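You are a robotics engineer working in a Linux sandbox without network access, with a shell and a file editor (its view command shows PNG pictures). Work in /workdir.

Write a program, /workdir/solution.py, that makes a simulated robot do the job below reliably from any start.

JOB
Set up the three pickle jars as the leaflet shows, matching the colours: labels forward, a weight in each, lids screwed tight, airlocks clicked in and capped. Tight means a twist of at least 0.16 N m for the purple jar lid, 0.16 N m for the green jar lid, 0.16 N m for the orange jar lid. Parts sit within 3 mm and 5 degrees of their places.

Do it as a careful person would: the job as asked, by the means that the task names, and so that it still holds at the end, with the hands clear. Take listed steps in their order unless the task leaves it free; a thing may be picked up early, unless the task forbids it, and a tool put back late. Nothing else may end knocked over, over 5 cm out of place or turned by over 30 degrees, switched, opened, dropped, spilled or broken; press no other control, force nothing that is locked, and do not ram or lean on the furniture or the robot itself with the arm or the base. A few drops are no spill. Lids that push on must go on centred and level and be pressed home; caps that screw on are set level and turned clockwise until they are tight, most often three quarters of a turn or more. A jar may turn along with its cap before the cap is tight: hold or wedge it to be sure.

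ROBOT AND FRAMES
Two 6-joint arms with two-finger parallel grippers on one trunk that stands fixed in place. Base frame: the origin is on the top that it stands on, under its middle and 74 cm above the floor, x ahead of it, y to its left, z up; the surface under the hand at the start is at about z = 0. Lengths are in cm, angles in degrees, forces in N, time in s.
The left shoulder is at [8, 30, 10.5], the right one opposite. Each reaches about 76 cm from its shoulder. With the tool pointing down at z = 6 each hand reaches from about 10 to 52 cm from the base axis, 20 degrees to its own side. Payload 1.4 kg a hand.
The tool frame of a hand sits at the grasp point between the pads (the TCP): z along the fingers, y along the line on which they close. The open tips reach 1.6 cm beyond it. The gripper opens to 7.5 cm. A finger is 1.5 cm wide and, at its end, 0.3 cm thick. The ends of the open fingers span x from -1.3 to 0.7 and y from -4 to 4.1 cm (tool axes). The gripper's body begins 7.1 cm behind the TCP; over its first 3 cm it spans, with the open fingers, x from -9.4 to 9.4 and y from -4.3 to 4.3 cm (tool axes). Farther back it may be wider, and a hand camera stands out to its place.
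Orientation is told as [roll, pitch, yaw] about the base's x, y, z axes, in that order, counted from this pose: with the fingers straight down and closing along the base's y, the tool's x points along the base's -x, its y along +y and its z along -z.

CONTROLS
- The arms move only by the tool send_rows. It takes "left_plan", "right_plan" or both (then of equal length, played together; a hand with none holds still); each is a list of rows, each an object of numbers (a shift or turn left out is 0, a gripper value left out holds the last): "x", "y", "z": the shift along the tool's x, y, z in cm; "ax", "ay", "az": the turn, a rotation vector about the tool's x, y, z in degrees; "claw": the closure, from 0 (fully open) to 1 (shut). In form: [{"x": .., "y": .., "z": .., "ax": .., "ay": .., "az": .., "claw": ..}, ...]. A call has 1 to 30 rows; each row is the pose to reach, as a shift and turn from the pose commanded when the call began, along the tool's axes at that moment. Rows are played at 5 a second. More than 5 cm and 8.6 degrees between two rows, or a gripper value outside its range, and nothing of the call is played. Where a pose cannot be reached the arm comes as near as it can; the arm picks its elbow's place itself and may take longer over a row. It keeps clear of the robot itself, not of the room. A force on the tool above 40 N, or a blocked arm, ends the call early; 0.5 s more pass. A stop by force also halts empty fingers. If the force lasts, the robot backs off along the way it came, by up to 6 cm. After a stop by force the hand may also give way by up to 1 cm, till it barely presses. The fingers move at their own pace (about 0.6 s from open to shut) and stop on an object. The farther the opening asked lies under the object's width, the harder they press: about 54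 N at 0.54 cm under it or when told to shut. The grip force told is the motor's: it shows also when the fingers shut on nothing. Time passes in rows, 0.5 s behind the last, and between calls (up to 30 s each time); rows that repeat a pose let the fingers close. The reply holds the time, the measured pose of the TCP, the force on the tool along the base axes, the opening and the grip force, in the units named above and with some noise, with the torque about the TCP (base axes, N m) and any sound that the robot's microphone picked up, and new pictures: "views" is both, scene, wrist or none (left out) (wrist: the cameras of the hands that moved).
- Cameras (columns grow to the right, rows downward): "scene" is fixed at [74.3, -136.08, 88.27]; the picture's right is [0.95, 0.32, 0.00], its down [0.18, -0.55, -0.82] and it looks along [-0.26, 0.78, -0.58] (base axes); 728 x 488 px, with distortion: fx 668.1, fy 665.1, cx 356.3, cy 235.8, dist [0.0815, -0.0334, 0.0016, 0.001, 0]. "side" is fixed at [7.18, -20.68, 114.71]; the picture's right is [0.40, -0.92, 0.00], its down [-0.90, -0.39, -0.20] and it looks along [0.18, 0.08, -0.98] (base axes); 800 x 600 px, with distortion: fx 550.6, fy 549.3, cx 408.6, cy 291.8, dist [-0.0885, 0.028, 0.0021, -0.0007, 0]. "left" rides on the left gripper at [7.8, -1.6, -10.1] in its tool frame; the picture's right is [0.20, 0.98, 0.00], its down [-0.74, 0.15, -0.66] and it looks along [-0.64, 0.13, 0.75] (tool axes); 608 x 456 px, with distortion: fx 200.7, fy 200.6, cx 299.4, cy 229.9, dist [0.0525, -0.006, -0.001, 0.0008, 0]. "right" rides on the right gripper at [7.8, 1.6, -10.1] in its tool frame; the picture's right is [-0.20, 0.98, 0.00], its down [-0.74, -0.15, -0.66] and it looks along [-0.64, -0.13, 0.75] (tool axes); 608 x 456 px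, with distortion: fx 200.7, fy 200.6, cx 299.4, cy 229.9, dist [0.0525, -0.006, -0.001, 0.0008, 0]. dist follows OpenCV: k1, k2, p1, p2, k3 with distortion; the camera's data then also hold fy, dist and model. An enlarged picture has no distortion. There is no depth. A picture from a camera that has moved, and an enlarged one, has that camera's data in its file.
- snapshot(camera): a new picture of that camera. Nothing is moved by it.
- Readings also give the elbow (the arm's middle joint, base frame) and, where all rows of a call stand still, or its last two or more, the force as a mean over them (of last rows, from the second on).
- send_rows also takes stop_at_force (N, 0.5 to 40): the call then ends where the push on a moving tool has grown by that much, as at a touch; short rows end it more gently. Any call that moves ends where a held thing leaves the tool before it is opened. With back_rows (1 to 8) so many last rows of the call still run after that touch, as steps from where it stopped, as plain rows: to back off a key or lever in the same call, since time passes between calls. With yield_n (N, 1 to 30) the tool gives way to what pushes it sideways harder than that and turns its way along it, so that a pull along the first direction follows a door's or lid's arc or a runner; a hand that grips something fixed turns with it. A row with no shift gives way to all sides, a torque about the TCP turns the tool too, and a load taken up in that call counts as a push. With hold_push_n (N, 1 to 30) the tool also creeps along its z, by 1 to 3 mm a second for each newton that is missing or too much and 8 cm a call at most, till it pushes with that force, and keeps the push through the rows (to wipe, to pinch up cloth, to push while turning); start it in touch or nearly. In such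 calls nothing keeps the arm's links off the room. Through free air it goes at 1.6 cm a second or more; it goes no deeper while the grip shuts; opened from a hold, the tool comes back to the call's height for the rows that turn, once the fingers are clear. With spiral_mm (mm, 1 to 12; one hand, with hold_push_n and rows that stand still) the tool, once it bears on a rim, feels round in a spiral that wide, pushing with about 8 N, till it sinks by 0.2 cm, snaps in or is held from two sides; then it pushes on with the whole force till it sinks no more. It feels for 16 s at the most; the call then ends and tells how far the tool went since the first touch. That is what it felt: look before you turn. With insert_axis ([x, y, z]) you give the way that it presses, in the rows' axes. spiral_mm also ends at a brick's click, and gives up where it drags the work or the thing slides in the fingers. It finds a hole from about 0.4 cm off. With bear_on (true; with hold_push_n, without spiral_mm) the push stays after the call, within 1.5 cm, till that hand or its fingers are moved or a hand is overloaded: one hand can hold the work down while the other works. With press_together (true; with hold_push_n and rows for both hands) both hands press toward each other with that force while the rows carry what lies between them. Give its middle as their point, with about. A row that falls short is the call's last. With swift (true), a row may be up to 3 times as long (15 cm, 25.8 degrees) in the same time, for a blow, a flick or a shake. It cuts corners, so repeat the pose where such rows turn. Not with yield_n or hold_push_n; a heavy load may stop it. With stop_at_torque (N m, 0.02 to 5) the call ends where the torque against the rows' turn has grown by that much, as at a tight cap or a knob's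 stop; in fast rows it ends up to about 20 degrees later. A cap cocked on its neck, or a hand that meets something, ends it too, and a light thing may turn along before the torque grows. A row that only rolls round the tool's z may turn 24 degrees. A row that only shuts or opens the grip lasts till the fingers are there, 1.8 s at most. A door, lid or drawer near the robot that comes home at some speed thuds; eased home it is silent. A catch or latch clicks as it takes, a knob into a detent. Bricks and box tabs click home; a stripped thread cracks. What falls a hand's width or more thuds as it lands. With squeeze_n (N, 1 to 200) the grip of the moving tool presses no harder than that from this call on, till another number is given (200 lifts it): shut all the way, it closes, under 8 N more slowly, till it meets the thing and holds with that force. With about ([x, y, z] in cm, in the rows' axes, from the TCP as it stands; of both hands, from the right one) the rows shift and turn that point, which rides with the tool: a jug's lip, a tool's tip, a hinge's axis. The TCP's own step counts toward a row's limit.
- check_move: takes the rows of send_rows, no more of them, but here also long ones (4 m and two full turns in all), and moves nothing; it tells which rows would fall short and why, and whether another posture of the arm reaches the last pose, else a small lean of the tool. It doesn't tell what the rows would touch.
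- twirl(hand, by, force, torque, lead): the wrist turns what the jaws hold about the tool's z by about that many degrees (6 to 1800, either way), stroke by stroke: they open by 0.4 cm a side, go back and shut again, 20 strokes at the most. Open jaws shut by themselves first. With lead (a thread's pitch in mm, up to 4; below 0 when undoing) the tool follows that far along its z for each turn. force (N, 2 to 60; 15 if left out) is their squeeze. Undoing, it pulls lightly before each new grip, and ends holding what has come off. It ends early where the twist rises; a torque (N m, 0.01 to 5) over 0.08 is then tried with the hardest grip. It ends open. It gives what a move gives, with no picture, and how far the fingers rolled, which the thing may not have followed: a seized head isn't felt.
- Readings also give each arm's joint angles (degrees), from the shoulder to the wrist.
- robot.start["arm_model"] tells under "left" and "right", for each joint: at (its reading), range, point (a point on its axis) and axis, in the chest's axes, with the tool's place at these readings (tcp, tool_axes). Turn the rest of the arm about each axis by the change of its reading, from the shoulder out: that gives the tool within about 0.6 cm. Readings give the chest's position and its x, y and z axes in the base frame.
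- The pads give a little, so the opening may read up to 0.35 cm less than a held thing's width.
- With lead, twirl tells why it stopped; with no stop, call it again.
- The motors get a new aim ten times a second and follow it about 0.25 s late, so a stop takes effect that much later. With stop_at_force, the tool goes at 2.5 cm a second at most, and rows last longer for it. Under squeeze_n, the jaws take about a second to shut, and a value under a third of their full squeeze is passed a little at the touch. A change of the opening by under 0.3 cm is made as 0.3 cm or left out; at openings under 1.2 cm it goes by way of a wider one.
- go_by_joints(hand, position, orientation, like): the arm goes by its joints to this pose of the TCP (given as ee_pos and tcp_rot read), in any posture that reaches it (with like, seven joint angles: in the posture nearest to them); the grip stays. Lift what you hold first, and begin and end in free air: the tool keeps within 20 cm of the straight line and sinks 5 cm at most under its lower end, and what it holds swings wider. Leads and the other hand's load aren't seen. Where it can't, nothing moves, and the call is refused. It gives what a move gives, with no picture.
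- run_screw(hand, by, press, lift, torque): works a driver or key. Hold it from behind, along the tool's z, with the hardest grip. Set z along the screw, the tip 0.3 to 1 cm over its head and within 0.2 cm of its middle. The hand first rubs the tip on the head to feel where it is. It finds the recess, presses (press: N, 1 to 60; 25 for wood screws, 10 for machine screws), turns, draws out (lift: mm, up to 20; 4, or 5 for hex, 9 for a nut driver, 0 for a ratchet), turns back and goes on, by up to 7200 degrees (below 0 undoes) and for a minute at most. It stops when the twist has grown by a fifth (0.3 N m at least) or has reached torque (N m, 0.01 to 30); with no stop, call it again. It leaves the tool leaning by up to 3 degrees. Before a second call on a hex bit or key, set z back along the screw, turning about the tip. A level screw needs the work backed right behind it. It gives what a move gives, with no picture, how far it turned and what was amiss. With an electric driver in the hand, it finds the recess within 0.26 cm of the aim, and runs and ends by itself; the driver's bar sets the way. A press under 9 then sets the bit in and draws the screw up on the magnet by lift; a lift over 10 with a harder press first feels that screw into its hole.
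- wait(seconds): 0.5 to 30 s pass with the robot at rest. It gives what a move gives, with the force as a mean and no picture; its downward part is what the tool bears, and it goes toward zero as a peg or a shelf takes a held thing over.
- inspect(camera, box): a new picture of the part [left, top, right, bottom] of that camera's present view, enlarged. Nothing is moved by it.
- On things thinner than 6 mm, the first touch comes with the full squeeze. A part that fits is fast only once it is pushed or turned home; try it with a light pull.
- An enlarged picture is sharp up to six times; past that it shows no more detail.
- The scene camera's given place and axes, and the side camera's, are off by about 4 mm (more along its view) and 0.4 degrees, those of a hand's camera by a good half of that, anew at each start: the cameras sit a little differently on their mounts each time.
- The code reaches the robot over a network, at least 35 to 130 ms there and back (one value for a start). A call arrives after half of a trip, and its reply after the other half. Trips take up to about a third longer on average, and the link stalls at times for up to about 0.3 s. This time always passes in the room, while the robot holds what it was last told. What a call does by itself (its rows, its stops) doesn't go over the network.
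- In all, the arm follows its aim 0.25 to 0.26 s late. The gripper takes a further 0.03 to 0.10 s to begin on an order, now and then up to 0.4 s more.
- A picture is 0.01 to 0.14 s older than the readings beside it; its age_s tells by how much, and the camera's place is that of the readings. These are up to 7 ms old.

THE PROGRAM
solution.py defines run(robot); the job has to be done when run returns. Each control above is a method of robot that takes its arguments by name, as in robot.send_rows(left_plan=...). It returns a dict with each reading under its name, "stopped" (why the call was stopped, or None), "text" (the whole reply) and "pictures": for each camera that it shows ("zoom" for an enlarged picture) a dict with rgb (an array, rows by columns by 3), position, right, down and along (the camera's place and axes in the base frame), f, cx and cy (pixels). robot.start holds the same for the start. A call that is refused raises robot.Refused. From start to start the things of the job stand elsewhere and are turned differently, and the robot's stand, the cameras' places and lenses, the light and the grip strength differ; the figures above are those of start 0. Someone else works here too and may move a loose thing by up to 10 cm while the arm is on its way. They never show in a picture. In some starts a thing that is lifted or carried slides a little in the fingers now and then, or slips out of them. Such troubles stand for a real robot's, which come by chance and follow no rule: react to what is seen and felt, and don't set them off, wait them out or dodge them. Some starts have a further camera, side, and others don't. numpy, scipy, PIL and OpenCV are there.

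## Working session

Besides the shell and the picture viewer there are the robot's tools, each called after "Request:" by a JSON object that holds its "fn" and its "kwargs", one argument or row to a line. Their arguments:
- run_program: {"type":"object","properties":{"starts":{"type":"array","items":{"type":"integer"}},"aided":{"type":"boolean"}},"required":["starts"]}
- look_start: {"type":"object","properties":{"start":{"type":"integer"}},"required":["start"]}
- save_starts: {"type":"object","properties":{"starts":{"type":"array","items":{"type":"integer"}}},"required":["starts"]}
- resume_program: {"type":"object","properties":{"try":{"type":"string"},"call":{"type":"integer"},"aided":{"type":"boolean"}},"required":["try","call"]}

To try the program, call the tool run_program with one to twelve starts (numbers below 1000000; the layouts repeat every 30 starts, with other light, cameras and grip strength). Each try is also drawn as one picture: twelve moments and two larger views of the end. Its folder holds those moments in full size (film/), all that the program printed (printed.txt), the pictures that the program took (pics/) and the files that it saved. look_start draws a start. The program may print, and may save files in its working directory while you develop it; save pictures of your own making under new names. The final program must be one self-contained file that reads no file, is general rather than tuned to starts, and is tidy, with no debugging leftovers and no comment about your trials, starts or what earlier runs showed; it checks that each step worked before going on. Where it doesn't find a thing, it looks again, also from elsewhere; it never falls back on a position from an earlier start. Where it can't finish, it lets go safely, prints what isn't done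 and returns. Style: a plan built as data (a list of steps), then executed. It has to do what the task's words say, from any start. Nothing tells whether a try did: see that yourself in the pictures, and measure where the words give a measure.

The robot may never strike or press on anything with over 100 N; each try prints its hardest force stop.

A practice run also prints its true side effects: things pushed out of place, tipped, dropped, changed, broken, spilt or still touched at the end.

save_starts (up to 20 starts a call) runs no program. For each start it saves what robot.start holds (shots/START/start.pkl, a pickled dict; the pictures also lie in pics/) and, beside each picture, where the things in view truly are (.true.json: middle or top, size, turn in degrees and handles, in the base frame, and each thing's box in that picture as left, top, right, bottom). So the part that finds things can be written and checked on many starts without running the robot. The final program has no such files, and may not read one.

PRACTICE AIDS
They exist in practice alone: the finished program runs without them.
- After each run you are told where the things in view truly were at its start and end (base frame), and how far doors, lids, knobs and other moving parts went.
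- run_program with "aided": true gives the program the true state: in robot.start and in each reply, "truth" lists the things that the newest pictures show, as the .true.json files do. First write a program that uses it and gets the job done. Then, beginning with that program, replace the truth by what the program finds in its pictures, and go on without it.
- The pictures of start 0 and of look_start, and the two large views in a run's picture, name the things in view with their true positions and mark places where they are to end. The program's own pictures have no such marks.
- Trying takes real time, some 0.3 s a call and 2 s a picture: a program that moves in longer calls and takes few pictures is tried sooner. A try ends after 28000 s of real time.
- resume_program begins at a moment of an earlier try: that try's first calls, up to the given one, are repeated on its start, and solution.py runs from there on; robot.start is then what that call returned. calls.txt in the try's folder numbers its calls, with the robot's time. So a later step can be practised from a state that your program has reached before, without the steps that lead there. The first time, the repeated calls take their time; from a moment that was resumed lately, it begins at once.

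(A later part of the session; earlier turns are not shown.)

```bash
cd /workdir; cat src/g_planning.py
```

```text
# ---------------------------------------------------------------- planning

AZIMUTHS = np.arange(0, 360, 10.0)
REGRASP_COST = 3.0
RISE = {'jar': 7.0, 'weight': 4.5, 'lid': 4.0, 'airlock': 4.5, 'cap': 4.0, 'stand': 4.0}
PLAY = {'jar': 1.9, 'weight': 2.0, 'lid': 1.7, 'airlock': 1.55, 'cap': 1.65, 'stand': 1.8}  # between open fingers
# Tilted more than this, a hand gives way sideways under a push, sees its load edge-on, and has no room in a jar's neck.
FITTING_TILTS = {'weight': (20, 25), 'lid': (10, 30), 'cap': (15, 30)}
# The z at which the fingers take a part that has fallen over: from the side of its top, and of its foot.
UPSET_GRIP_Z = {'jar': (4.2, 4.2), 'weight': (0.45, 0.45), 'lid': (1.1, 0.6), 'cap': (1.1, 0.3)}
# Where a finger hooks a thing to drag it: how far behind its middle, how high, and how far the tip goes beyond.
HOOKS = {'weight': (0.7, 2.45, 1.0), 'lid': (0.97, 2.4, 1.0), 'airlock': (0.5, 2.9, 1.8), 'cap': (1.88, 1.6, 1.0)}


def grasps(thing):
    """The tool poses that can hold a thing, in the thing's frame, and how little each is liked."""
    if thing.upset:
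        tilts, rolls = grid(np.r_[23:162:4], (0, 180)).T
        pads = frame(np.outer(np.where(tilts < 90, *UPSET_GRIP_Z[thing.kind]), Z)) @ facing(180, tilts, rolls)
        return pads @ frame(-Z), np.zeros(len(pads))
    if thing.kind == 'airlock':
        azimuths, tilts, rolls = grid((180,), np.r_[19:162:7], (0, 180)).T
    else:
        sides = {'jar': (0, 90, 180, 270), 'stand': (0, 180)}.get(thing.kind, (0,))
        azimuths, tilts, rolls = grid(sides, np.r_[{'jar': 10, 'weight': 5}.get(thing.kind, -20):46:5, 48, 51], (0,)).T
    liking = 0.025 * np.abs(tilts - {'jar': 20, 'weight': 25, 'airlock': 70}.get(thing.kind, 15))
    pads = frame(thing.shape.grip_z * Z) @ facing(azimuths, tilts, rolls)
    if thing.kind == 'jar':  # it may also be held close under its shoulder
        pads, liking = np.concatenate([pads, moved(pads, 1.3 * Z)]), np.r_[liking, liking + 4]
    if thing.kind == 'airlock':
        azimuths, rolls = grid(np.r_[135:226:15], (-90, 90)).T
        pads = np.concatenate([pads, frame(thing.shape.middle * Z) @ facing(azimuths, 90, rolls)])
        liking = np.r_[liking, 5 + 0.025 * np.abs(azimuths - 180)]
    return pads @ frame(-Z), liking


def width_for(thing, grasp):
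    """A thing's width between the pads. These may also hold an airlock from end to end, and a weight by its disc."""
    endwise, by_disc = np.abs(grasp[..., 2, 1]) > 0.7, (thing.kind == 'weight') & (place(grasp @ frame(Z))[..., 2] < 1)
    return np.select([endwise, by_disc], [2 * thing.shape.middle, 3.8], thing.shape.grip_width)


def opening_for(thing, grasp):
    return np.minimum(width_for(thing, grasp) + PLAY[thing.kind], FULLY_OPEN)


def fitting_costs(thing):
    """The extra cost of each grasp for fitting a part. In the hand, a jar is measured by its label."""
    holds, _ = grasps(thing)
    if thing.kind in FITTING_TILTS:
        tilts = np.degrees(np.arcsin(holds[:, 0, 2]))
        return 0.4 * np.abs(tilts - np.clip(tilts, *FITTING_TILTS[thing.kind]))
    return 12 * (holds[:, 1, 0] > -0.3) * (thing.kind == 'jar')


def likenesses(thing, pose):
    """The pose and those that look the same."""
    if thing.kind in ('jar', 'stand'):
        return pose[None]
    if not 45 < lean(pose) < 135:
        return pose @ spin(Z, AZIMUTHS)
    return pose @ spin(Z, bearing(pose[2, :2]) + np.arange(-24, 25, 6))


def resting(thing, spots, yaws, tilt=None):
    """The poses, by spot and yaw, of a thing that leans so (by default: about as now) with its middle over the spots."""
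    if tilt is None:
        tilt = min(thing.shape.tilts, key=lambda tilt: abs(tilt - lean(thing.pose)))
    return frame(np.pad(spots, ((0, 0), (0, 1)))[:, None], np.outer(yaws, Z)) @ stance(thing.kind, tilt)


def as_balls(points):
    return np.concatenate([points, np.zeros(points.shape[:-1] + (1,))], -1)


def room_round(thing, poses, solids):
    return clearance(as_balls(apply(poses, thing.points(np.eye(4)))), solids)


def hardship(arm, tools, opening, solids, least=0.35, easy=2.0):
    """How awkward each tool pose is: 0 with room all round, infinite out of reach or nearer than least to anything."""
    stack = tools.reshape(-1, 4, 4)
    if not len(stack):
        return np.zeros(0)
    joints = arm.calibration.joints(arm.hand, stack)
    room = np.minimum(joints - JOINT_LOW, JOINT_HIGH - joints).min(-1)
    cost = np.where(room > min(14 * least, 5), 1.5 * ramp(room, 15, 0) + np.abs(joints[:, 4:]) @ [0.005, 0.003], np.inf)
    for shunned in arm.shunned:
        apart, turn = norm(place(stack) - place(shunned)), norm(stack[:, :3, :3] - shunned[:3, :3]).max(1)
        cost += 2 * (apart < 8) * ramp(turn, 0.5, 0) + 5 * (apart < 0.8) * ramp(turn, 0.7, 0.3)
    able = np.flatnonzero(np.isfinite(cost))
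    for some in np.array_split(able, 1 + len(able) // 400) if len(able) else ():
        gap = least_gap(arm, stack[some], joints[some], opening, solids, None, easy)
        cost[some] += np.where(gap < least, np.inf, 4 * ramp(gap, easy, 0) ** 2)
    return cost.reshape(tools.shape[:-2])


def least_gap(arm, tools, joints, opening, solids, load, enough):
    """The gap that arm, hand and load leave. The fingertips may come closer to the table than the rest."""
    own = hand_balls(arm.hand, opening)
    hand = carried(tools, own if load is None else np.vstack([own, as_balls(load)]))
    balls = np.concatenate([hand, arm_balls(arm.hand, joints)], 1)
    over_table = balls[..., 2] - balls[..., 3]
    over_table[:, np.flatnonzero(own[:, 2] > 0)] *= 3
    from_upper_arm = apply(np.linalg.inv(links(arm.hand, joints)[0]), hand[..., :3])
    from_upper_arm[..., 2] -= np.clip(from_upper_arm[..., 2], 0, UPPER_ARM)
    return np.min([clearance(balls, solids, enough), over_table.min(1),
                   (norm(from_upper_arm) - hand[..., 3] - 4.5).min(1)], 0)


def grasp_costs(arm, thing, poses, solids):
    """How awkward it is to come down on a thing at each of these poses with each grasp."""
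    holds, liking = grasps(thing)
    tools = poses[:, None] @ holds
    cost = np.zeros(tools.shape[:2]) + liking + (0 if arm.calibrated else 1.5)
    wide, shut = opening_for(thing, holds), width_for(thing, holds)
    for share, openings, weight in ((0, wide, 0.9), (1, wide, 0.3), (0.5, wide, 0.3), (0, shut, 0.1)):
        for opening in np.unique(openings):
            able = np.isfinite(cost) & (openings == opening)
            cost[able] += weight * hardship(arm, moved(tools[able], share * RISE[thing.kind] * Z), opening, solids)
    return cost


def placing_costs(arm, thing, poses, solids):
    """The same for bringing the thing there, which takes room for the thing itself."""
    room = room_round(thing, poses, solids)
    return grasp_costs(arm, thing, poses, solids) + np.where(room < 0.3, np.inf, 3 * ramp(room, 3.5, 0))[:, None]


def taking_cost(thing, solids):
    return min(grasp_costs(arm, thing, likenesses(thing, thing.pose), solids[arm]).min() for arm in solids)


def onward_costs(thing, rests, parking, ending):
    """For each resting pose, the cost of going on from it or from one that looks the same."""
    onward = np.min([(parking[arm] + ending[arm].min(0)).min(1) for arm in parking], 0).reshape(rests.shape[:2])
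    if thing.kind in ROUND and abs(thing.pose[2, 2]) > 0.9:
        onward[:] = onward.min(1, keepdims=True)
    return onward.ravel()


@dataclass
class Move:
    """Taking a thing up at one pose and bringing it to another."""
    arm: Arm
    start: np.ndarray
    grasp: np.ndarray
    end: np.ndarray
    cost: float  # of this move and of those that have to follow
    final: bool

    @property
    def tools(self):
        return np.array([self.start, self.end]) @ self.grasp


def cheapest_move(thing, goals, extras, rests, solids):
    """The first move of the easiest way to one of the goals, by way of up to two resting poses; or None.

    There are extra costs by goal and grasp, and each arm has its own solids.
    """
    holds, _ = grasps(thing)
    starts = likenesses(thing, thing.pose)
    taking = {arm: grasp_costs(arm, thing, starts, solids[arm]) for arm in solids}
    if not any(np.isfinite(costs).any() for costs in taking.values()):
        return None

    def best(ends, costs, final):
        totals = {arm: taking[arm].min(0) + costs[arm].min(0) for arm in solids}
        arm = min(solids, key=lambda arm: totals[arm].min())
        hold = totals[arm].argmin()
        return Move(arm, starts[taking[arm][:, hold].argmin()], holds[hold], ends[costs[arm][:, hold].argmin()],
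                    totals[arm][hold], final)

    ending = {arm: placing_costs(arm, thing, goals, solids[arm]) + extras for arm in solids}
    move = best(goals, ending, True)
    least = sum(min(costs.min() for costs in both.values()) for both in (taking, ending))
    if move.cost > least + REGRASP_COST and len(rests):
        parking = {arm: placing_costs(arm, thing, rests.reshape(-1, 4, 4), solids[arm]) for arm in solids}
        for _ in range(2):
            onward = onward_costs(thing, rests, parking, ending) + REGRASP_COST
            ending = {arm: parking[arm] + onward[:, None] for arm in solids}
            move = min(move, best(rests.reshape(-1, 4, 4), ending, False), key=lambda move: move.cost)
    return move if np.isfinite(move.cost) else None


@dataclass
class Drag:
    """Pulling a thing along the table with the back of a shut finger."""
    arm: Arm
    hook: np.ndarray  # the tool's pose, counted from the spot under the thing's middle
    pull: np.ndarray  # the finger's way in one stroke
    gain: np.ndarray  # the thing's way in one stroke
    tools: np.ndarray  # on the thing, raised over it, and along the stroke
    cost: float


def hooks(thing, heading):
    """Tool poses that hook a thing's far edge or bear on its top, counted from the spot under its middle.

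    With them come their costs, and the finger's and the thing's way in one stroke.
    """
    behind, height, beyond = HOOKS[thing.kind]
    out = spin(Z, heading)[:3, 0]
    contact, pull, gain = behind * out, -4 * out, -3.3 * out
    if thing.kind == 'airlock':
        axis = unit(thing.pose[:3, 2] * [1, 1, 0])
        if abs(axis @ out) > 0.85:
            contact, beyond = axis * (3.35 if axis @ out > 0 else -1.05), 1.0
        else:
            contact, pull, gain = contact + axis, -3 * out, -1.7 * unit(out - axis * (axis @ out))
    tilts, rolls, hooked = grid((50, 56, 62, 66, 70, 73), (-90, 90), (1, 0)).T
    offsets = np.outer(np.sign(rolls) * (0.3 + 0.115 * beyond * hooked), Y) + np.outer(beyond * hooked - 1.6, Z)
    tools = frame(np.outer(hooked, contact) + height * Z) @ facing(heading, tilts, rolls) @ frame(offsets)
    return tools, 0.03 * tilts + 8 * (1 - hooked), pull, gain


def cheapest_drag(thing, solids):
    """The first stroke of the easiest drag toward a place where the thing can be taken up; or None."""
    if thing.kind not in HOOKS or thing.upset or np.isfinite(taking_cost(thing, solids)):
        return None
    drags, spot = [], thing.middle * [1, 1, 0]
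    for arm, turn in itertools.product(solids, range(-60, 61, 10)):
        way = spot - BASES[arm.hand]
        choices, costs, pull, gain = hooks(thing, bearing(way) + turn)
        tools = moved(choices[:, None], spot + 0.4 * Z + np.outer((0, 0, 0.5, 1), pull))
        tools[:, 1] = turned(tools[:, 1], np.degrees(3.1) * np.cross(way, Z) / norm(way) ** 2, BASES[arm.hand])
        raised = [solid.at(frame(1.8 * Z)) for solid in solids[arm]]  # the stretched arm sags
        costs += hardship(arm, tools, 0, raised, least=0.2) @ [1, 0.3, 0.15, 0.15]
        if np.isfinite(costs.min()):
            poses = moved(thing.pose, np.outer(np.arange(1, 9), gain))
            margin = np.clip(room_round(thing, thing.pose, solids[arm]), 0.3, 1.2)  # ribbed rims that touch may cling
            free = np.minimum.accumulate(room_round(thing, poses, solids[arm])) > margin
            taking = [grasp_costs(arm, thing, likenesses(thing, pose), solids[arm]).min() for pose in poses[free]]
            nearer = norm(way) - norm(way + gain)
            onward = np.min(taking + np.arange(len(taking)), initial=30 - 3 * nearer if free[0] and nearer > 0.5 else np.inf)
            drags.append(Drag(arm, choices[costs.argmin()], pull, gain, tools[costs.argmin()], costs.min() + onward))
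    return min((drag for drag in drags if np.isfinite(drag.cost)), key=lambda drag: drag.cost, default=None)


def within_limits(arm, tools):
    """The poses, or those near them that the arm can take."""
    joints = np.clip(arm.calibration.joints(arm.hand, tools, JOINT_LOW[2] + 3), JOINT_LOW + 3, JOINT_HIGH - 3)
    return arm.calibration.tool(arm.hand, forward(arm.hand, joints))


def sweep(arm, start, end, parts):
    """Poses between two, swinging round the arm's base and about the vertical, so that a load stays upright."""
    ends = moved(np.array([start, end]), -BASES[arm.hand])
    headings = bearing(place(ends))
    ends = spin(-Z, headings) @ ends
    twists = wrapped(bearing(ends[:, :3, 1]) - 90)
    first, last = spin(-Z, twists) @ frame(-place(ends)) @ ends
    share = np.c_[1 - parts, parts]
    tools = frame(share @ place(ends), np.outer(share @ twists, Z)) @ first @ frame(turn=np.outer(parts, between(first, last)[3:]))
    return moved(spin(Z, share @ headings) @ tools, BASES[arm.hand])


def leg(arm, start, end):
    """Poses from one to another: in a sweep if there is a load and the joints allow, else straight by the joints."""
    first, last = backward(arm.hand, start), backward(arm.hand, end)
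    count = math.ceil(max(np.abs(last - first).max() / 5, norm(place(end) - place(start)) / 2, 1))
    for _ in range(2):
        parts = np.linspace(0, 1, count + 1)
        tools = forward(arm.hand, np.linspace(first, last, count + 1))
        if arm.held:
            swept = sweep(arm, start, end, parts)
            joints = arm.calibration.joints(arm.hand, swept[1:-1])
            if ((joints > JOINT_LOW + 2) & (joints < JOINT_HIGH - 2)).all() and (np.abs(np.diff(joints, axis=0)) < 20).all():
                tools = swept
        steps = between(tools[:-1], tools[1:])
        count = math.ceil(count * max(norm(steps[:, :3]).max() / 2.8, norm(steps[:, 3:]).max() / 7, 1))
    return tools[1:]


def route(arm, goal, solids, random):
    """The best of several ways from where the tool is to a goal, or None."""
    start = arm.tool
    load = arm.held.points(arm.hold) if arm.held else None

    def gaps(tools):
        return least_gap(arm, tools, backward(arm.hand, tools), arm.opening, solids, load, 3.0)

    def rate(*stops):
        """By how much a way through these poses comes too near to anything, its cost, and its poses."""
        tools = np.concatenate([leg(arm, *pair) for pair in zip(stops, stops[1:])])
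        gap = gaps(tools)
        if gap.min() < min(0.8, end_gaps.min() - 0.2) or (gap < 0).sum() > 2:
            return np.inf, np.inf, tools
        cost = 0.03 * len(tools) + 0.5 * (ramp(gap, 3, 0) ** 2).sum()
        if arm.held:
            leaning = lean(tools @ arm.hold).max() - lean(ends @ arm.hold).max()
            cost += 0.1 * place(tools)[:, 2].max() + 0.05 * leaning
            if arm.held.kind == 'jar' and leaning > 12:
                return np.inf, np.inf, tools
        wanted = np.minimum(1.5, (end_gaps + 0.25 * norm(place(tools)[:, None] - place(ends))).min(1) - 0.15)
        return np.maximum(wanted - gap, 0).sum(), cost, tools

    def above(tool, z):
        return within_limits(arm, moved(tool, max(0, z - place(tool)[2]) * Z))

    def beside(tool):
        tilted = tool @ spin(Y, 0 if arm.held and arm.held.kind == 'jar' else random.normal(0, 8))
        return within_limits(arm, moved(swung(tilted, random.normal(0, 15)), random.normal(3 * Z, random.uniform(2, 8))))

    ends = np.array([start, goal])
    end_gaps, height = gaps(ends), place(ends)[:, 2].max()
    ways = [rate(start, goal)] + [rate(start, above(start, height + more), above(goal, height + more), goal)
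                                  for more in (0.5, 3, 6, 10, 15, 22)]
    trees = [[[start]], [[goal]]]  # the clear ways that have been found from either end
    for count in range(600):
        if min(way[0] for way in ways) <= 0.01 * count:
            break
        own, others = trees[count % 2], trees[1 - count % 2]
        path = own[random.integers(len(own))]
        path = path + [beside(path[-1])]
        if rate(*path[-2:])[0] < 0.1 + 0.005 * count:
            own.append(path)
            stops = path + others[random.integers(len(others))][::-1]
            ways.append(rate(*(stops[::-1] if count % 2 else stops)))
    _, cost, tools = min(ways, key=lambda way: 10 * way[0] + way[1])
    return tools if np.isfinite(cost) else None
```

```bash
cd /workdir; cat src/h_bench.py src/c_things.py
```

```text
# ---------------------------------------------------------------- the work top: what is where, and getting about

PARKING = 20
# The quality of a fit from which a thing counts as seen where it is expected.
SEEN = {'jar': 0.33, 'weight': 0.5, 'lid': 0.42, 'airlock': 0.3, 'cap': 0.45, 'rack': 0.45, 'stand': 0.55, 'leaflet': 0.6}

# Convex point sets that make up the robot's mast: foot, strut, neck and head.
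MAST = [rings((4.6, 0), (4.6, 5), (3.2, 9)), np.vstack([rings((1.7, 6)), rings((1.9, 54)) - 15.7 * X]),
        np.vstack([rings((2, 54)) - 15.7 * X, rings((2, 64)) - 13 * X]), grid((-13.5, -8.5), (-5.5, 5.5), (62.5, 68))]


def parked(hand, outward):
    """The tool's pose with the arm drawn in and turned so far away from the other."""
    return forward(hand, np.array([outward if hand == 'left' else -outward, -20, 100, 75, 0, 0.0]))


def fence_round(points, margin):
    """Walls at a margin round points of the table."""
    corners = cv2.convexHull(np.float32(points[:, :2]))
    corners = np.pad(cv2.approxPolyDP(corners, 3, True)[:, 0], ((0, 0), (0, 1)))
    return [block(200, 20, 0, 100).at(frame(corner, bearing(onward - corner) * Z) @ frame(-(20 + margin) * Y))
            for corner, onward in zip(corners, np.roll(corners, -1, 0))]


class Bench:
    def __init__(self, robot):
        self.robot = robot
        self.calibration = Calibration({})
        self.arms = {hand: Arm(robot, hand, self.calibration) for hand in BASES}
        self.things = []
        self.walls = []
        self.unseen = []  # solids that stand in for things not found yet
        self.random = np.random.default_rng(0)

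    def find(self, kind, colour=None):
        return [thing for thing in self.things if thing.kind == kind and colour in (None, thing.colour)]

    def besides(self, *things):
        return [other for other in self.things if other not in things]

    def other(self, arm):
        return next(other for other in self.arms.values() if other is not arm)

    def arm_for(self, point):
        """The arm that best takes a look at a point."""
        return min(self.arms.values(), key=lambda arm: norm(point - BASES[arm.hand]) + 25 * (not arm.calibrated))

    def fence_in(self):
        """The room's walls are not measured: the arms stay over the part of the table in use, and before the leaflet's back."""
        middles = np.array([thing.middle for thing in self.things])
        rack, (leaflet,) = self.calibration.rack(), self.find('leaflet')
        rack = rack @ spin(Z, 180 * (to_local(rack, leaflet.middle)[1] < 0))
        known, depth = [middles], to_local(rack, middles)[:, 1].max() + 11
        for hand, base in BASES.items():
            tools = np.array([read_pose(self.robot.start, hand), parked(hand, PARKING)])
            known += [base + rings((9, 0)), *(place(tool) + rings((5, 0)) for tool in tools)]
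            balls = np.vstack([*arm_balls(hand, backward(hand, tools)), *carried(tools, hand_balls(hand, FULLY_OPEN))])
            depth = max(depth, (to_local(rack, balls[:, :3])[:, 1] + balls[:, 3]).max() + 0.5)
        self.walls = [*fence_round(np.vstack(known), 13), block(200, 20, 0, 100).at(rack @ frame((depth + 20) * Y))]

    def solids(self, arm, things=None):
        """All that an arm has to keep clear of: as it is now, or among the given things with the other arm parked."""
        other = self.other(arm)
        tool = other.tool if things is None else parked(other.hand, PARKING)
        balls = np.vstack([arm_balls(other.hand, backward(other.hand, tool)), carried(tool, np.array([(-1, 0, -8, 11.0)])),
                           (*BASES[other.hand], 8.2)])
        return (ROBOT_SOLIDS + self.walls + self.unseen + [drum(radius, -radius, radius).at(frame(middle)) for *middle, radius in balls]
                + solids_of(self.besides(arm.held) if things is None else things))

    def travel(self, arm, goal):
        way = route(arm, goal, self.solids(arm), self.random)
        if way is None:
            arm.shunned.append(goal)
            raise Trouble(f'the {arm.hand} arm has no clear way')
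        stopped = arm.follow(way)
        arm.check_load()
        for tolerance in (0.3, 1.0):
            if not stopped and tolerance < norm(place(arm.tool) - place(goal)) < 3:
                stopped = arm.move(goal)
        if stopped or norm(place(arm.tool) - place(goal)) > 1.5:
            arm.shunned.append(goal)
            raise Trouble(f'the {arm.hand} arm did not get there: {stopped}')

    def rise(self, arm):
        """Lift the tool over all that stands near it."""
        near = [thing.points() for thing in self.besides(arm.held) if thing.kind in PARTS and norm(thing.middle - place(arm.tool)) < 15]
        height = max([9.6] + [points[:, 2].max() for points in near]) + 3 + 5 * (arm.held is not None) - place(arm.tool)[2]
        if height > 0:
            arm.follow(within_limits(arm, line(arm.tool, moved(arm.tool, height * Z))))

    def park(self, arm, outward=PARKING):
        if norm(place(arm.tool) - place(parked(arm.hand, outward))) > 3:
            self.travel(arm, parked(arm.hand, outward))

    def engage(self, arm):
        """Get an arm ready for work: the other one out of the way, and its own errors known."""
        self.park(self.other(arm))
        if not arm.calibrated:
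            self.calibrate(arm)

    def viewpoint(self, arm, point, distance, azimuth, tilt):
        """A tool pose with a clear view of a point, about so far ahead of the fingers and pointing about so."""
        heading = bearing(point - BASES[arm.hand])
        azimuths, tilts, distances = grid(heading + np.arange(-120, 121, 15), np.arange(-10, 71, 10),
                                          distance * np.array([1, 0.7, 1.4, 2])).T
        tools = frame(point) @ facing(azimuths, tilts) @ frame(-distances[:, None] * Z)
        solids = self.solids(arm)
        least = 1.5 if arm.calibrated else 3.5
        cost = hardship(arm, tools, arm.opening, solids, least=least, easy=least + 1.5)
        cost += np.abs(wrapped(azimuths - azimuth)) / 25 + np.abs(tilts - tilt) / 15 + 2 * np.abs(np.log(distances / distance))
        able = np.flatnonzero(np.isfinite(cost))
        if not len(able):
            raise Trouble(f'the {arm.hand} arm cannot get a view of it')
        eyes = place(tools[able] @ self.calibration.mounts[arm.hand])
        rays = point + np.linspace(0.05, 1, 20)[:, None] * (eyes[:, None] - point)
        others = [solid for solid in solids if solid.distance(point) > 1.0]
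        cost[able] += 5 * ramp(clearance(np.pad(rays, ((0, 0), (0, 0), (0, 1))), others), 2, 0)
        return tools[cost.argmin()]

    def face(self, arm, point, distance, azimuth=None, tilt=30):
        """Bring an arm's camera to a view of a point, by default from the side of the arm's base."""
        azimuth = bearing(point - BASES[arm.hand]) if azimuth is None else azimuth
        self.travel(arm, self.viewpoint(arm, point, distance, azimuth, tilt))

    def screens(self, thing):
        """All that may hide a thing."""
        screens = MAST + [screen for arm in self.arms.values() for screen in arm.screens()]
        for arm in self.arms.values():
            if arm.held:
                arm.held.pose = arm.load
        for other in self.besides(thing):
            below = thing.pocket and other.pocket == thing.pocket and other.shape.seat < thing.shape.seat
            if not below and (other.kind not in ('rack', 'stand') or thing.kind == 'stand'):
                points = other.points()
                if other.kind == 'leaflet':
                    points = points[points[:, 2] > 4]
                screens.append(np.maximum(points, [-np.inf, -np.inf, RACK_TOP]) if other.pocket else points)
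        return screens

    def view(self, eye, thing, points=None):
        """A view of a thing from an arm or a fixed camera; if points are given, enlarged to their part of the picture."""
        view = eye.look(points)
        view.screens = self.screens(thing)
        return view

    def sight_rack(self, arm):
        """The rack's pose as the arm has to aim at it from here, or None; each sighting improves the calibration."""
        rack, = self.find('rack')
        view = self.view(arm, rack)
        local = self.calibration.learn(arm.hand, arm.reading, view, rack)
        rack.pose = self.calibration.rack()
        return local

    def calibrate(self, arm):
        """Look at the rack with the wrist in many postures."""
        rack, = self.find('rack')
        sightings = 0
        for along, distance, azimuth, tilt in ((0, 20, 0, 35), (0, 16, -60, 25), (-6, 12, -90, 45), (6, 12, -20, 55),
                                               (-5, 12, 0, 10), (6, 12, 50, 45), (0, 16, 90, 25), (0, 14, 20, 20)):
            point = place(rack.pose @ frame([along, 0, 2]))
            self.face(arm, point, distance, bearing(point - BASES[arm.hand]) + azimuth, tilt)
            sightings += self.sight_rack(arm) is not None
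        if sightings < 4:
            raise Trouble(f'the {arm.hand} hand camera does not make out the rack')
        arm.calibrated = True

    def measure(self, eye, thing, doubt=1.0):
        """Measure a thing that lies within a few times doubt of where it was. Returns its pose as it is seen, or None."""
        middle, points = thing.middle, thing.points()
        view = self.view(eye, thing, points + 1.5 * doubt * np.sign(points - middle))
        turns = doubt * np.linspace(-36, 36, 7) if thing.shape.period > 1 or 30 < lean(thing.pose) < 150 else np.zeros(1)
        poses = spread(turned(thing.pose, np.outer(turns, Z), middle), grid(*2 * [doubt * np.linspace(-2.5, 2.5, 15)], (0,)))
        found = best_of([fit_resting(view, thing, thing.pose, doubt), locate(view, thing, poses, 3, 0.8 * doubt)])
        if found.quality < SEEN[thing.kind] or found.in_sight < 0.25:
            return None
        if thing.kind == 'jar':
            note_labels(view, thing, found)
        if not thing.pocket:
            thing.pose = found.pose
            thing.pose = moved(found.pose, (middle - thing.middle) * Z)
        return found.pose

    def find_cocked(self, arm, thing):
        """The pose of a part that has caught at a slant on its seat, or None."""
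        points = thing.points()
        tilts, ways = grid((12, 24, 36), np.arange(0, 360, 30)).T
        poses = turned(thing.pose, tilts[:, None] * spin(Z, ways)[:, :3, 0], place(thing.pose))
        poses = spread(poses, grid(*2 * [np.linspace(-1.2, 1.2, 7)], (-0.4, 0.2, 0.8)))
        found = locate(self.view(arm, thing, points + 2 * np.sign(points - thing.middle)), thing, poses, 8, 0.8)
        return found.pose if found and found.quality > SEEN[thing.kind] + 0.08 and found.in_sight > 0.45 else None

    def measure_held(self, arm):
        """Measure how the held part sits in the fingers. True if it is seen there."""
        arm.check_load()
        thing = arm.held
        thing.pose = arm.load
        if thing.kind not in PARTS:
            return False
        view = arm.look(thing.points() + np.sign(thing.points() - thing.middle))
        view.screens = arm.screens()[:4]
        found = fit_held(view, thing, arm.tool, arm.hold, arm.first_hold)
        if found.quality < SEEN[thing.kind]:
            return False
        hold = np.linalg.inv(arm.tool) @ found.pose
        if thing.kind == 'jar':
            note_labels(view, thing, found)
            if max(found.by_piece[-4:]) < 0.5 and (found.quality < 0.55 or slide(arm.hold, hold)[0] < 0.8):
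                return False
        thing.pose, arm.hold = found.pose, hold
        return True


# ---------------------------------------------------------------- the things

COLOURS = ('purple', 'green', 'orange')
PARTS = ('jar', 'weight', 'lid', 'airlock', 'cap')
ROUND = ('weight', 'lid', 'cap')
POCKETS = (-10.0, 0.0, 10.0)
POCKET_FLOOR, RACK_TOP = 0.8, 2.5


def rings(*cuts):
    """Points on circles (radius, z) about the z axis."""
    around = np.linspace(0, 2 * np.pi, 48, endpoint=False)
    return np.vstack([np.c_[r * np.cos(around), r * np.sin(around), np.full(48, z)] for r, z in cuts])


def slab(xs, ys, zs):
    """Points along the long edges of a box."""
    return grid(np.linspace(*xs, 16), ys, zs)


def rounded_square(half, rounding, zs):
    return np.vstack([rings(*((rounding, z) for z in zs)) + corner
                      for corner in grid((-1, 1), (-1, 1), (0,)) * (half - rounding)])


@dataclass
class Shape:
    """A kind of thing. Its origin is the middle of its foot (an airlock's tip), with z up when it is fitted."""
    solids: list  # what it fills
    pieces: list  # convex pieces whose outlines show in a picture: (points, how the inside looks)
    middle: float = 0.0  # z of its middle
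    grip_z: float = 0.0  # z at which the fingers take it
    grip_width: float = 0.0
    seat: float = 0.0  # z of its origin over the table when it is fitted
    entry: float = 0.0  # how far above its seat it begins to go in
    period: float = 1.0  # the least turn about z after which its outline is the same
    tilts: tuple = (0,)  # the leans at which it can rest on the table, the usual one first


LABEL = grid((-1.85, 1.85), (-2.8,), (3.22, 4.96))  # the white field on a jar's front
FACES = spin(Z, np.arange(0, 360, 90))
BOARD = frame([0, -9.5, 0], [-29, 0, 0])
SHAPES = {
    'jar': Shape([block(2.8, 2.8, 0, 7.2, 0.5), drum(2.8, 0, 7.2), drum(2.55, 7.2, 9.4)],
                 [(rounded_square(2.6, 0.7, (0.3, 6.35)), 'pickles'), (rounded_square(2.8, 0.75, (0, 6.8)), 'glass'),
                  (rings((2.5, 7.6), (2.5, 9.4)), 'glass'), *((label, 'label') for label in apply(FACES, LABEL))],
                 4.0, 4.8, 5.6, POCKET_FLOOR, 1.7, period=90, tilts=(0, 90)),
    'weight': Shape([drum(1.9, 0, 0.9), drum(0.8, 0.9, 2.45)],
                    [(rings((1.75, 0), (1.9, 0.15), (1.9, 0.75), (1.75, 0.9)), 'pale'),
                     (rings((0.78, 2.0), (0.8, 2.2), (0.62, 2.45)), 'knob')],
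                    1.0, 2.0, 1.6, 7.2, 3.0, tilts=(0, 127)),
    'lid': Shape([drum(2.95, 0, 1.8), drum(1.0, 1.8, 2.4)],
                 [(rings((2.94, 0), (2.95, 1.83)), 'paint'), (rings((2.95, 1.83)), 'top'),
                  (rings((0.99, 1.83), (0.97, 2.4)), 'dark'), (rings((2.62, 0)), 'cavity')],
                 1.2, 1.35, 5.8, 8.8, 1.4, tilts=(0, 90, 180)),
    'airlock': Shape([drum(0.45, 0, 0.9), drum(0.9, 0.9, 1.7), drum(1.5, 1.7, 6.7)],
                     [(rings((0.28, 0), (0.42, 0.35), (0.42, 0.72)), 'plastic'), (rings((0.78, 0.9), (0.78, 1.5)), 'plastic'),
                      (rings((0.78, 1.5), (1.48, 2.3), (1.48, 3.1)), 'plastic'), (rings((0.8, 3.1), (0.8, 5.4)), 'plastic'),
                      (rings((1.48, 4.55), (1.48, 4.7)), 'thin plastic'), (rings((1.48, 3.1), (1.48, 6.7)), 'glass')],
                     3.35, 4.2, 2.96, 10.3, 0.9, tilts=(90,)),
    'cap': Shape([drum(1.9, 0, 1.6)],
                 [(rings((1.88, 0), (1.88, 1.5), (1.8, 1.6)), 'pale'), (rings((1.82, 1.58)), 'bright'),
                  (rings((1.6, 0)), 'cavity')], 0.8, 1.35, 3.76, 15.7, 1.3, tilts=(0, 90, 180)),
    'rack': Shape([block(15, 4.5, 0, RACK_TOP), block(17.5, 1.3, 0, 0.3), block(16.8, 0.5, 0, 0.5)],
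                  [(slab((-15, 15), (side * 2.9, side * 4.5), (0, RACK_TOP)), 'wood') for side in (-1, 1)]
                  + [(slab((-14.8, 14.8), (-3, 3), (0, RACK_TOP)), 'wood')]
                  + [(slab((x - 3.08, x + 3.08), (-3.08, 3.08), (RACK_TOP,)), 'hollow') for x in POCKETS],
                  1.2, period=180),
    'stand': Shape([block(9.5, 2.2, 0, 1.8), *(drum(2.2, 0, 1.8).at(frame(x * X)) for x in range(-6, 7, 3))],
                   [(slab((-9.5, 9.5), (-2.2, 2.2), (0, 1.8)), 'wood')], 0.9, 1.35, 4.4, period=180),
    'leaflet': Shape([Solid(BOARD @ frame([0, 5, 15]), np.array([21, 5, 15.5]))],
                     [(apply(BOARD, slab((-21, 21), (0,), (0, 30.4))), 'bright')], 13.0, period=360),
}


@dataclass(eq=False)
class Thing:
    kind: str
    colour: str
    pose: np.ndarray
    pocket: str = None  # the colour of the jar that it has been fitted to
    labels: np.ndarray = field(default_factory=lambda: np.zeros(4))  # the evidence for a label on each of a jar's faces
    turned: float = 0.0  # how far a lid has been screwed on
    clicked: bool = False

    def __str__(self):
        return f'{self.colour or ""} {self.kind}'.strip()

    @property
    def shape(self):
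        return SHAPES[self.kind]

    @property
    def middle(self):
        return place(self.pose) + self.shape.middle * self.pose[:3, 2]

    @property
    def loose(self):
        return self.kind in (*PARTS, 'stand') and not self.pocket

    @property
    def upset(self):
        return self.kind != 'airlock' and lean(self.pose) > 60

    def solids(self, pose=None):
        return [solid.at(self.pose if pose is None else pose) for solid in self.shape.solids]

    def points(self, pose=None):
        return np.vstack([solid.points() for solid in self.solids(pose)])


def stance(kind, tilt):
    """The pose of a thing that leans so on the table, with its middle over the origin."""
    shape = SHAPES[kind]
    pose = spin(Y, -tilt) @ frame(-shape.middle * Z)
    return moved(pose, -min(apply(pose, points)[:, 2].min() for points, _ in shape.pieces) * Z)


def solids_of(things):
    return [solid for thing in things for solid in thing.solids()]
```

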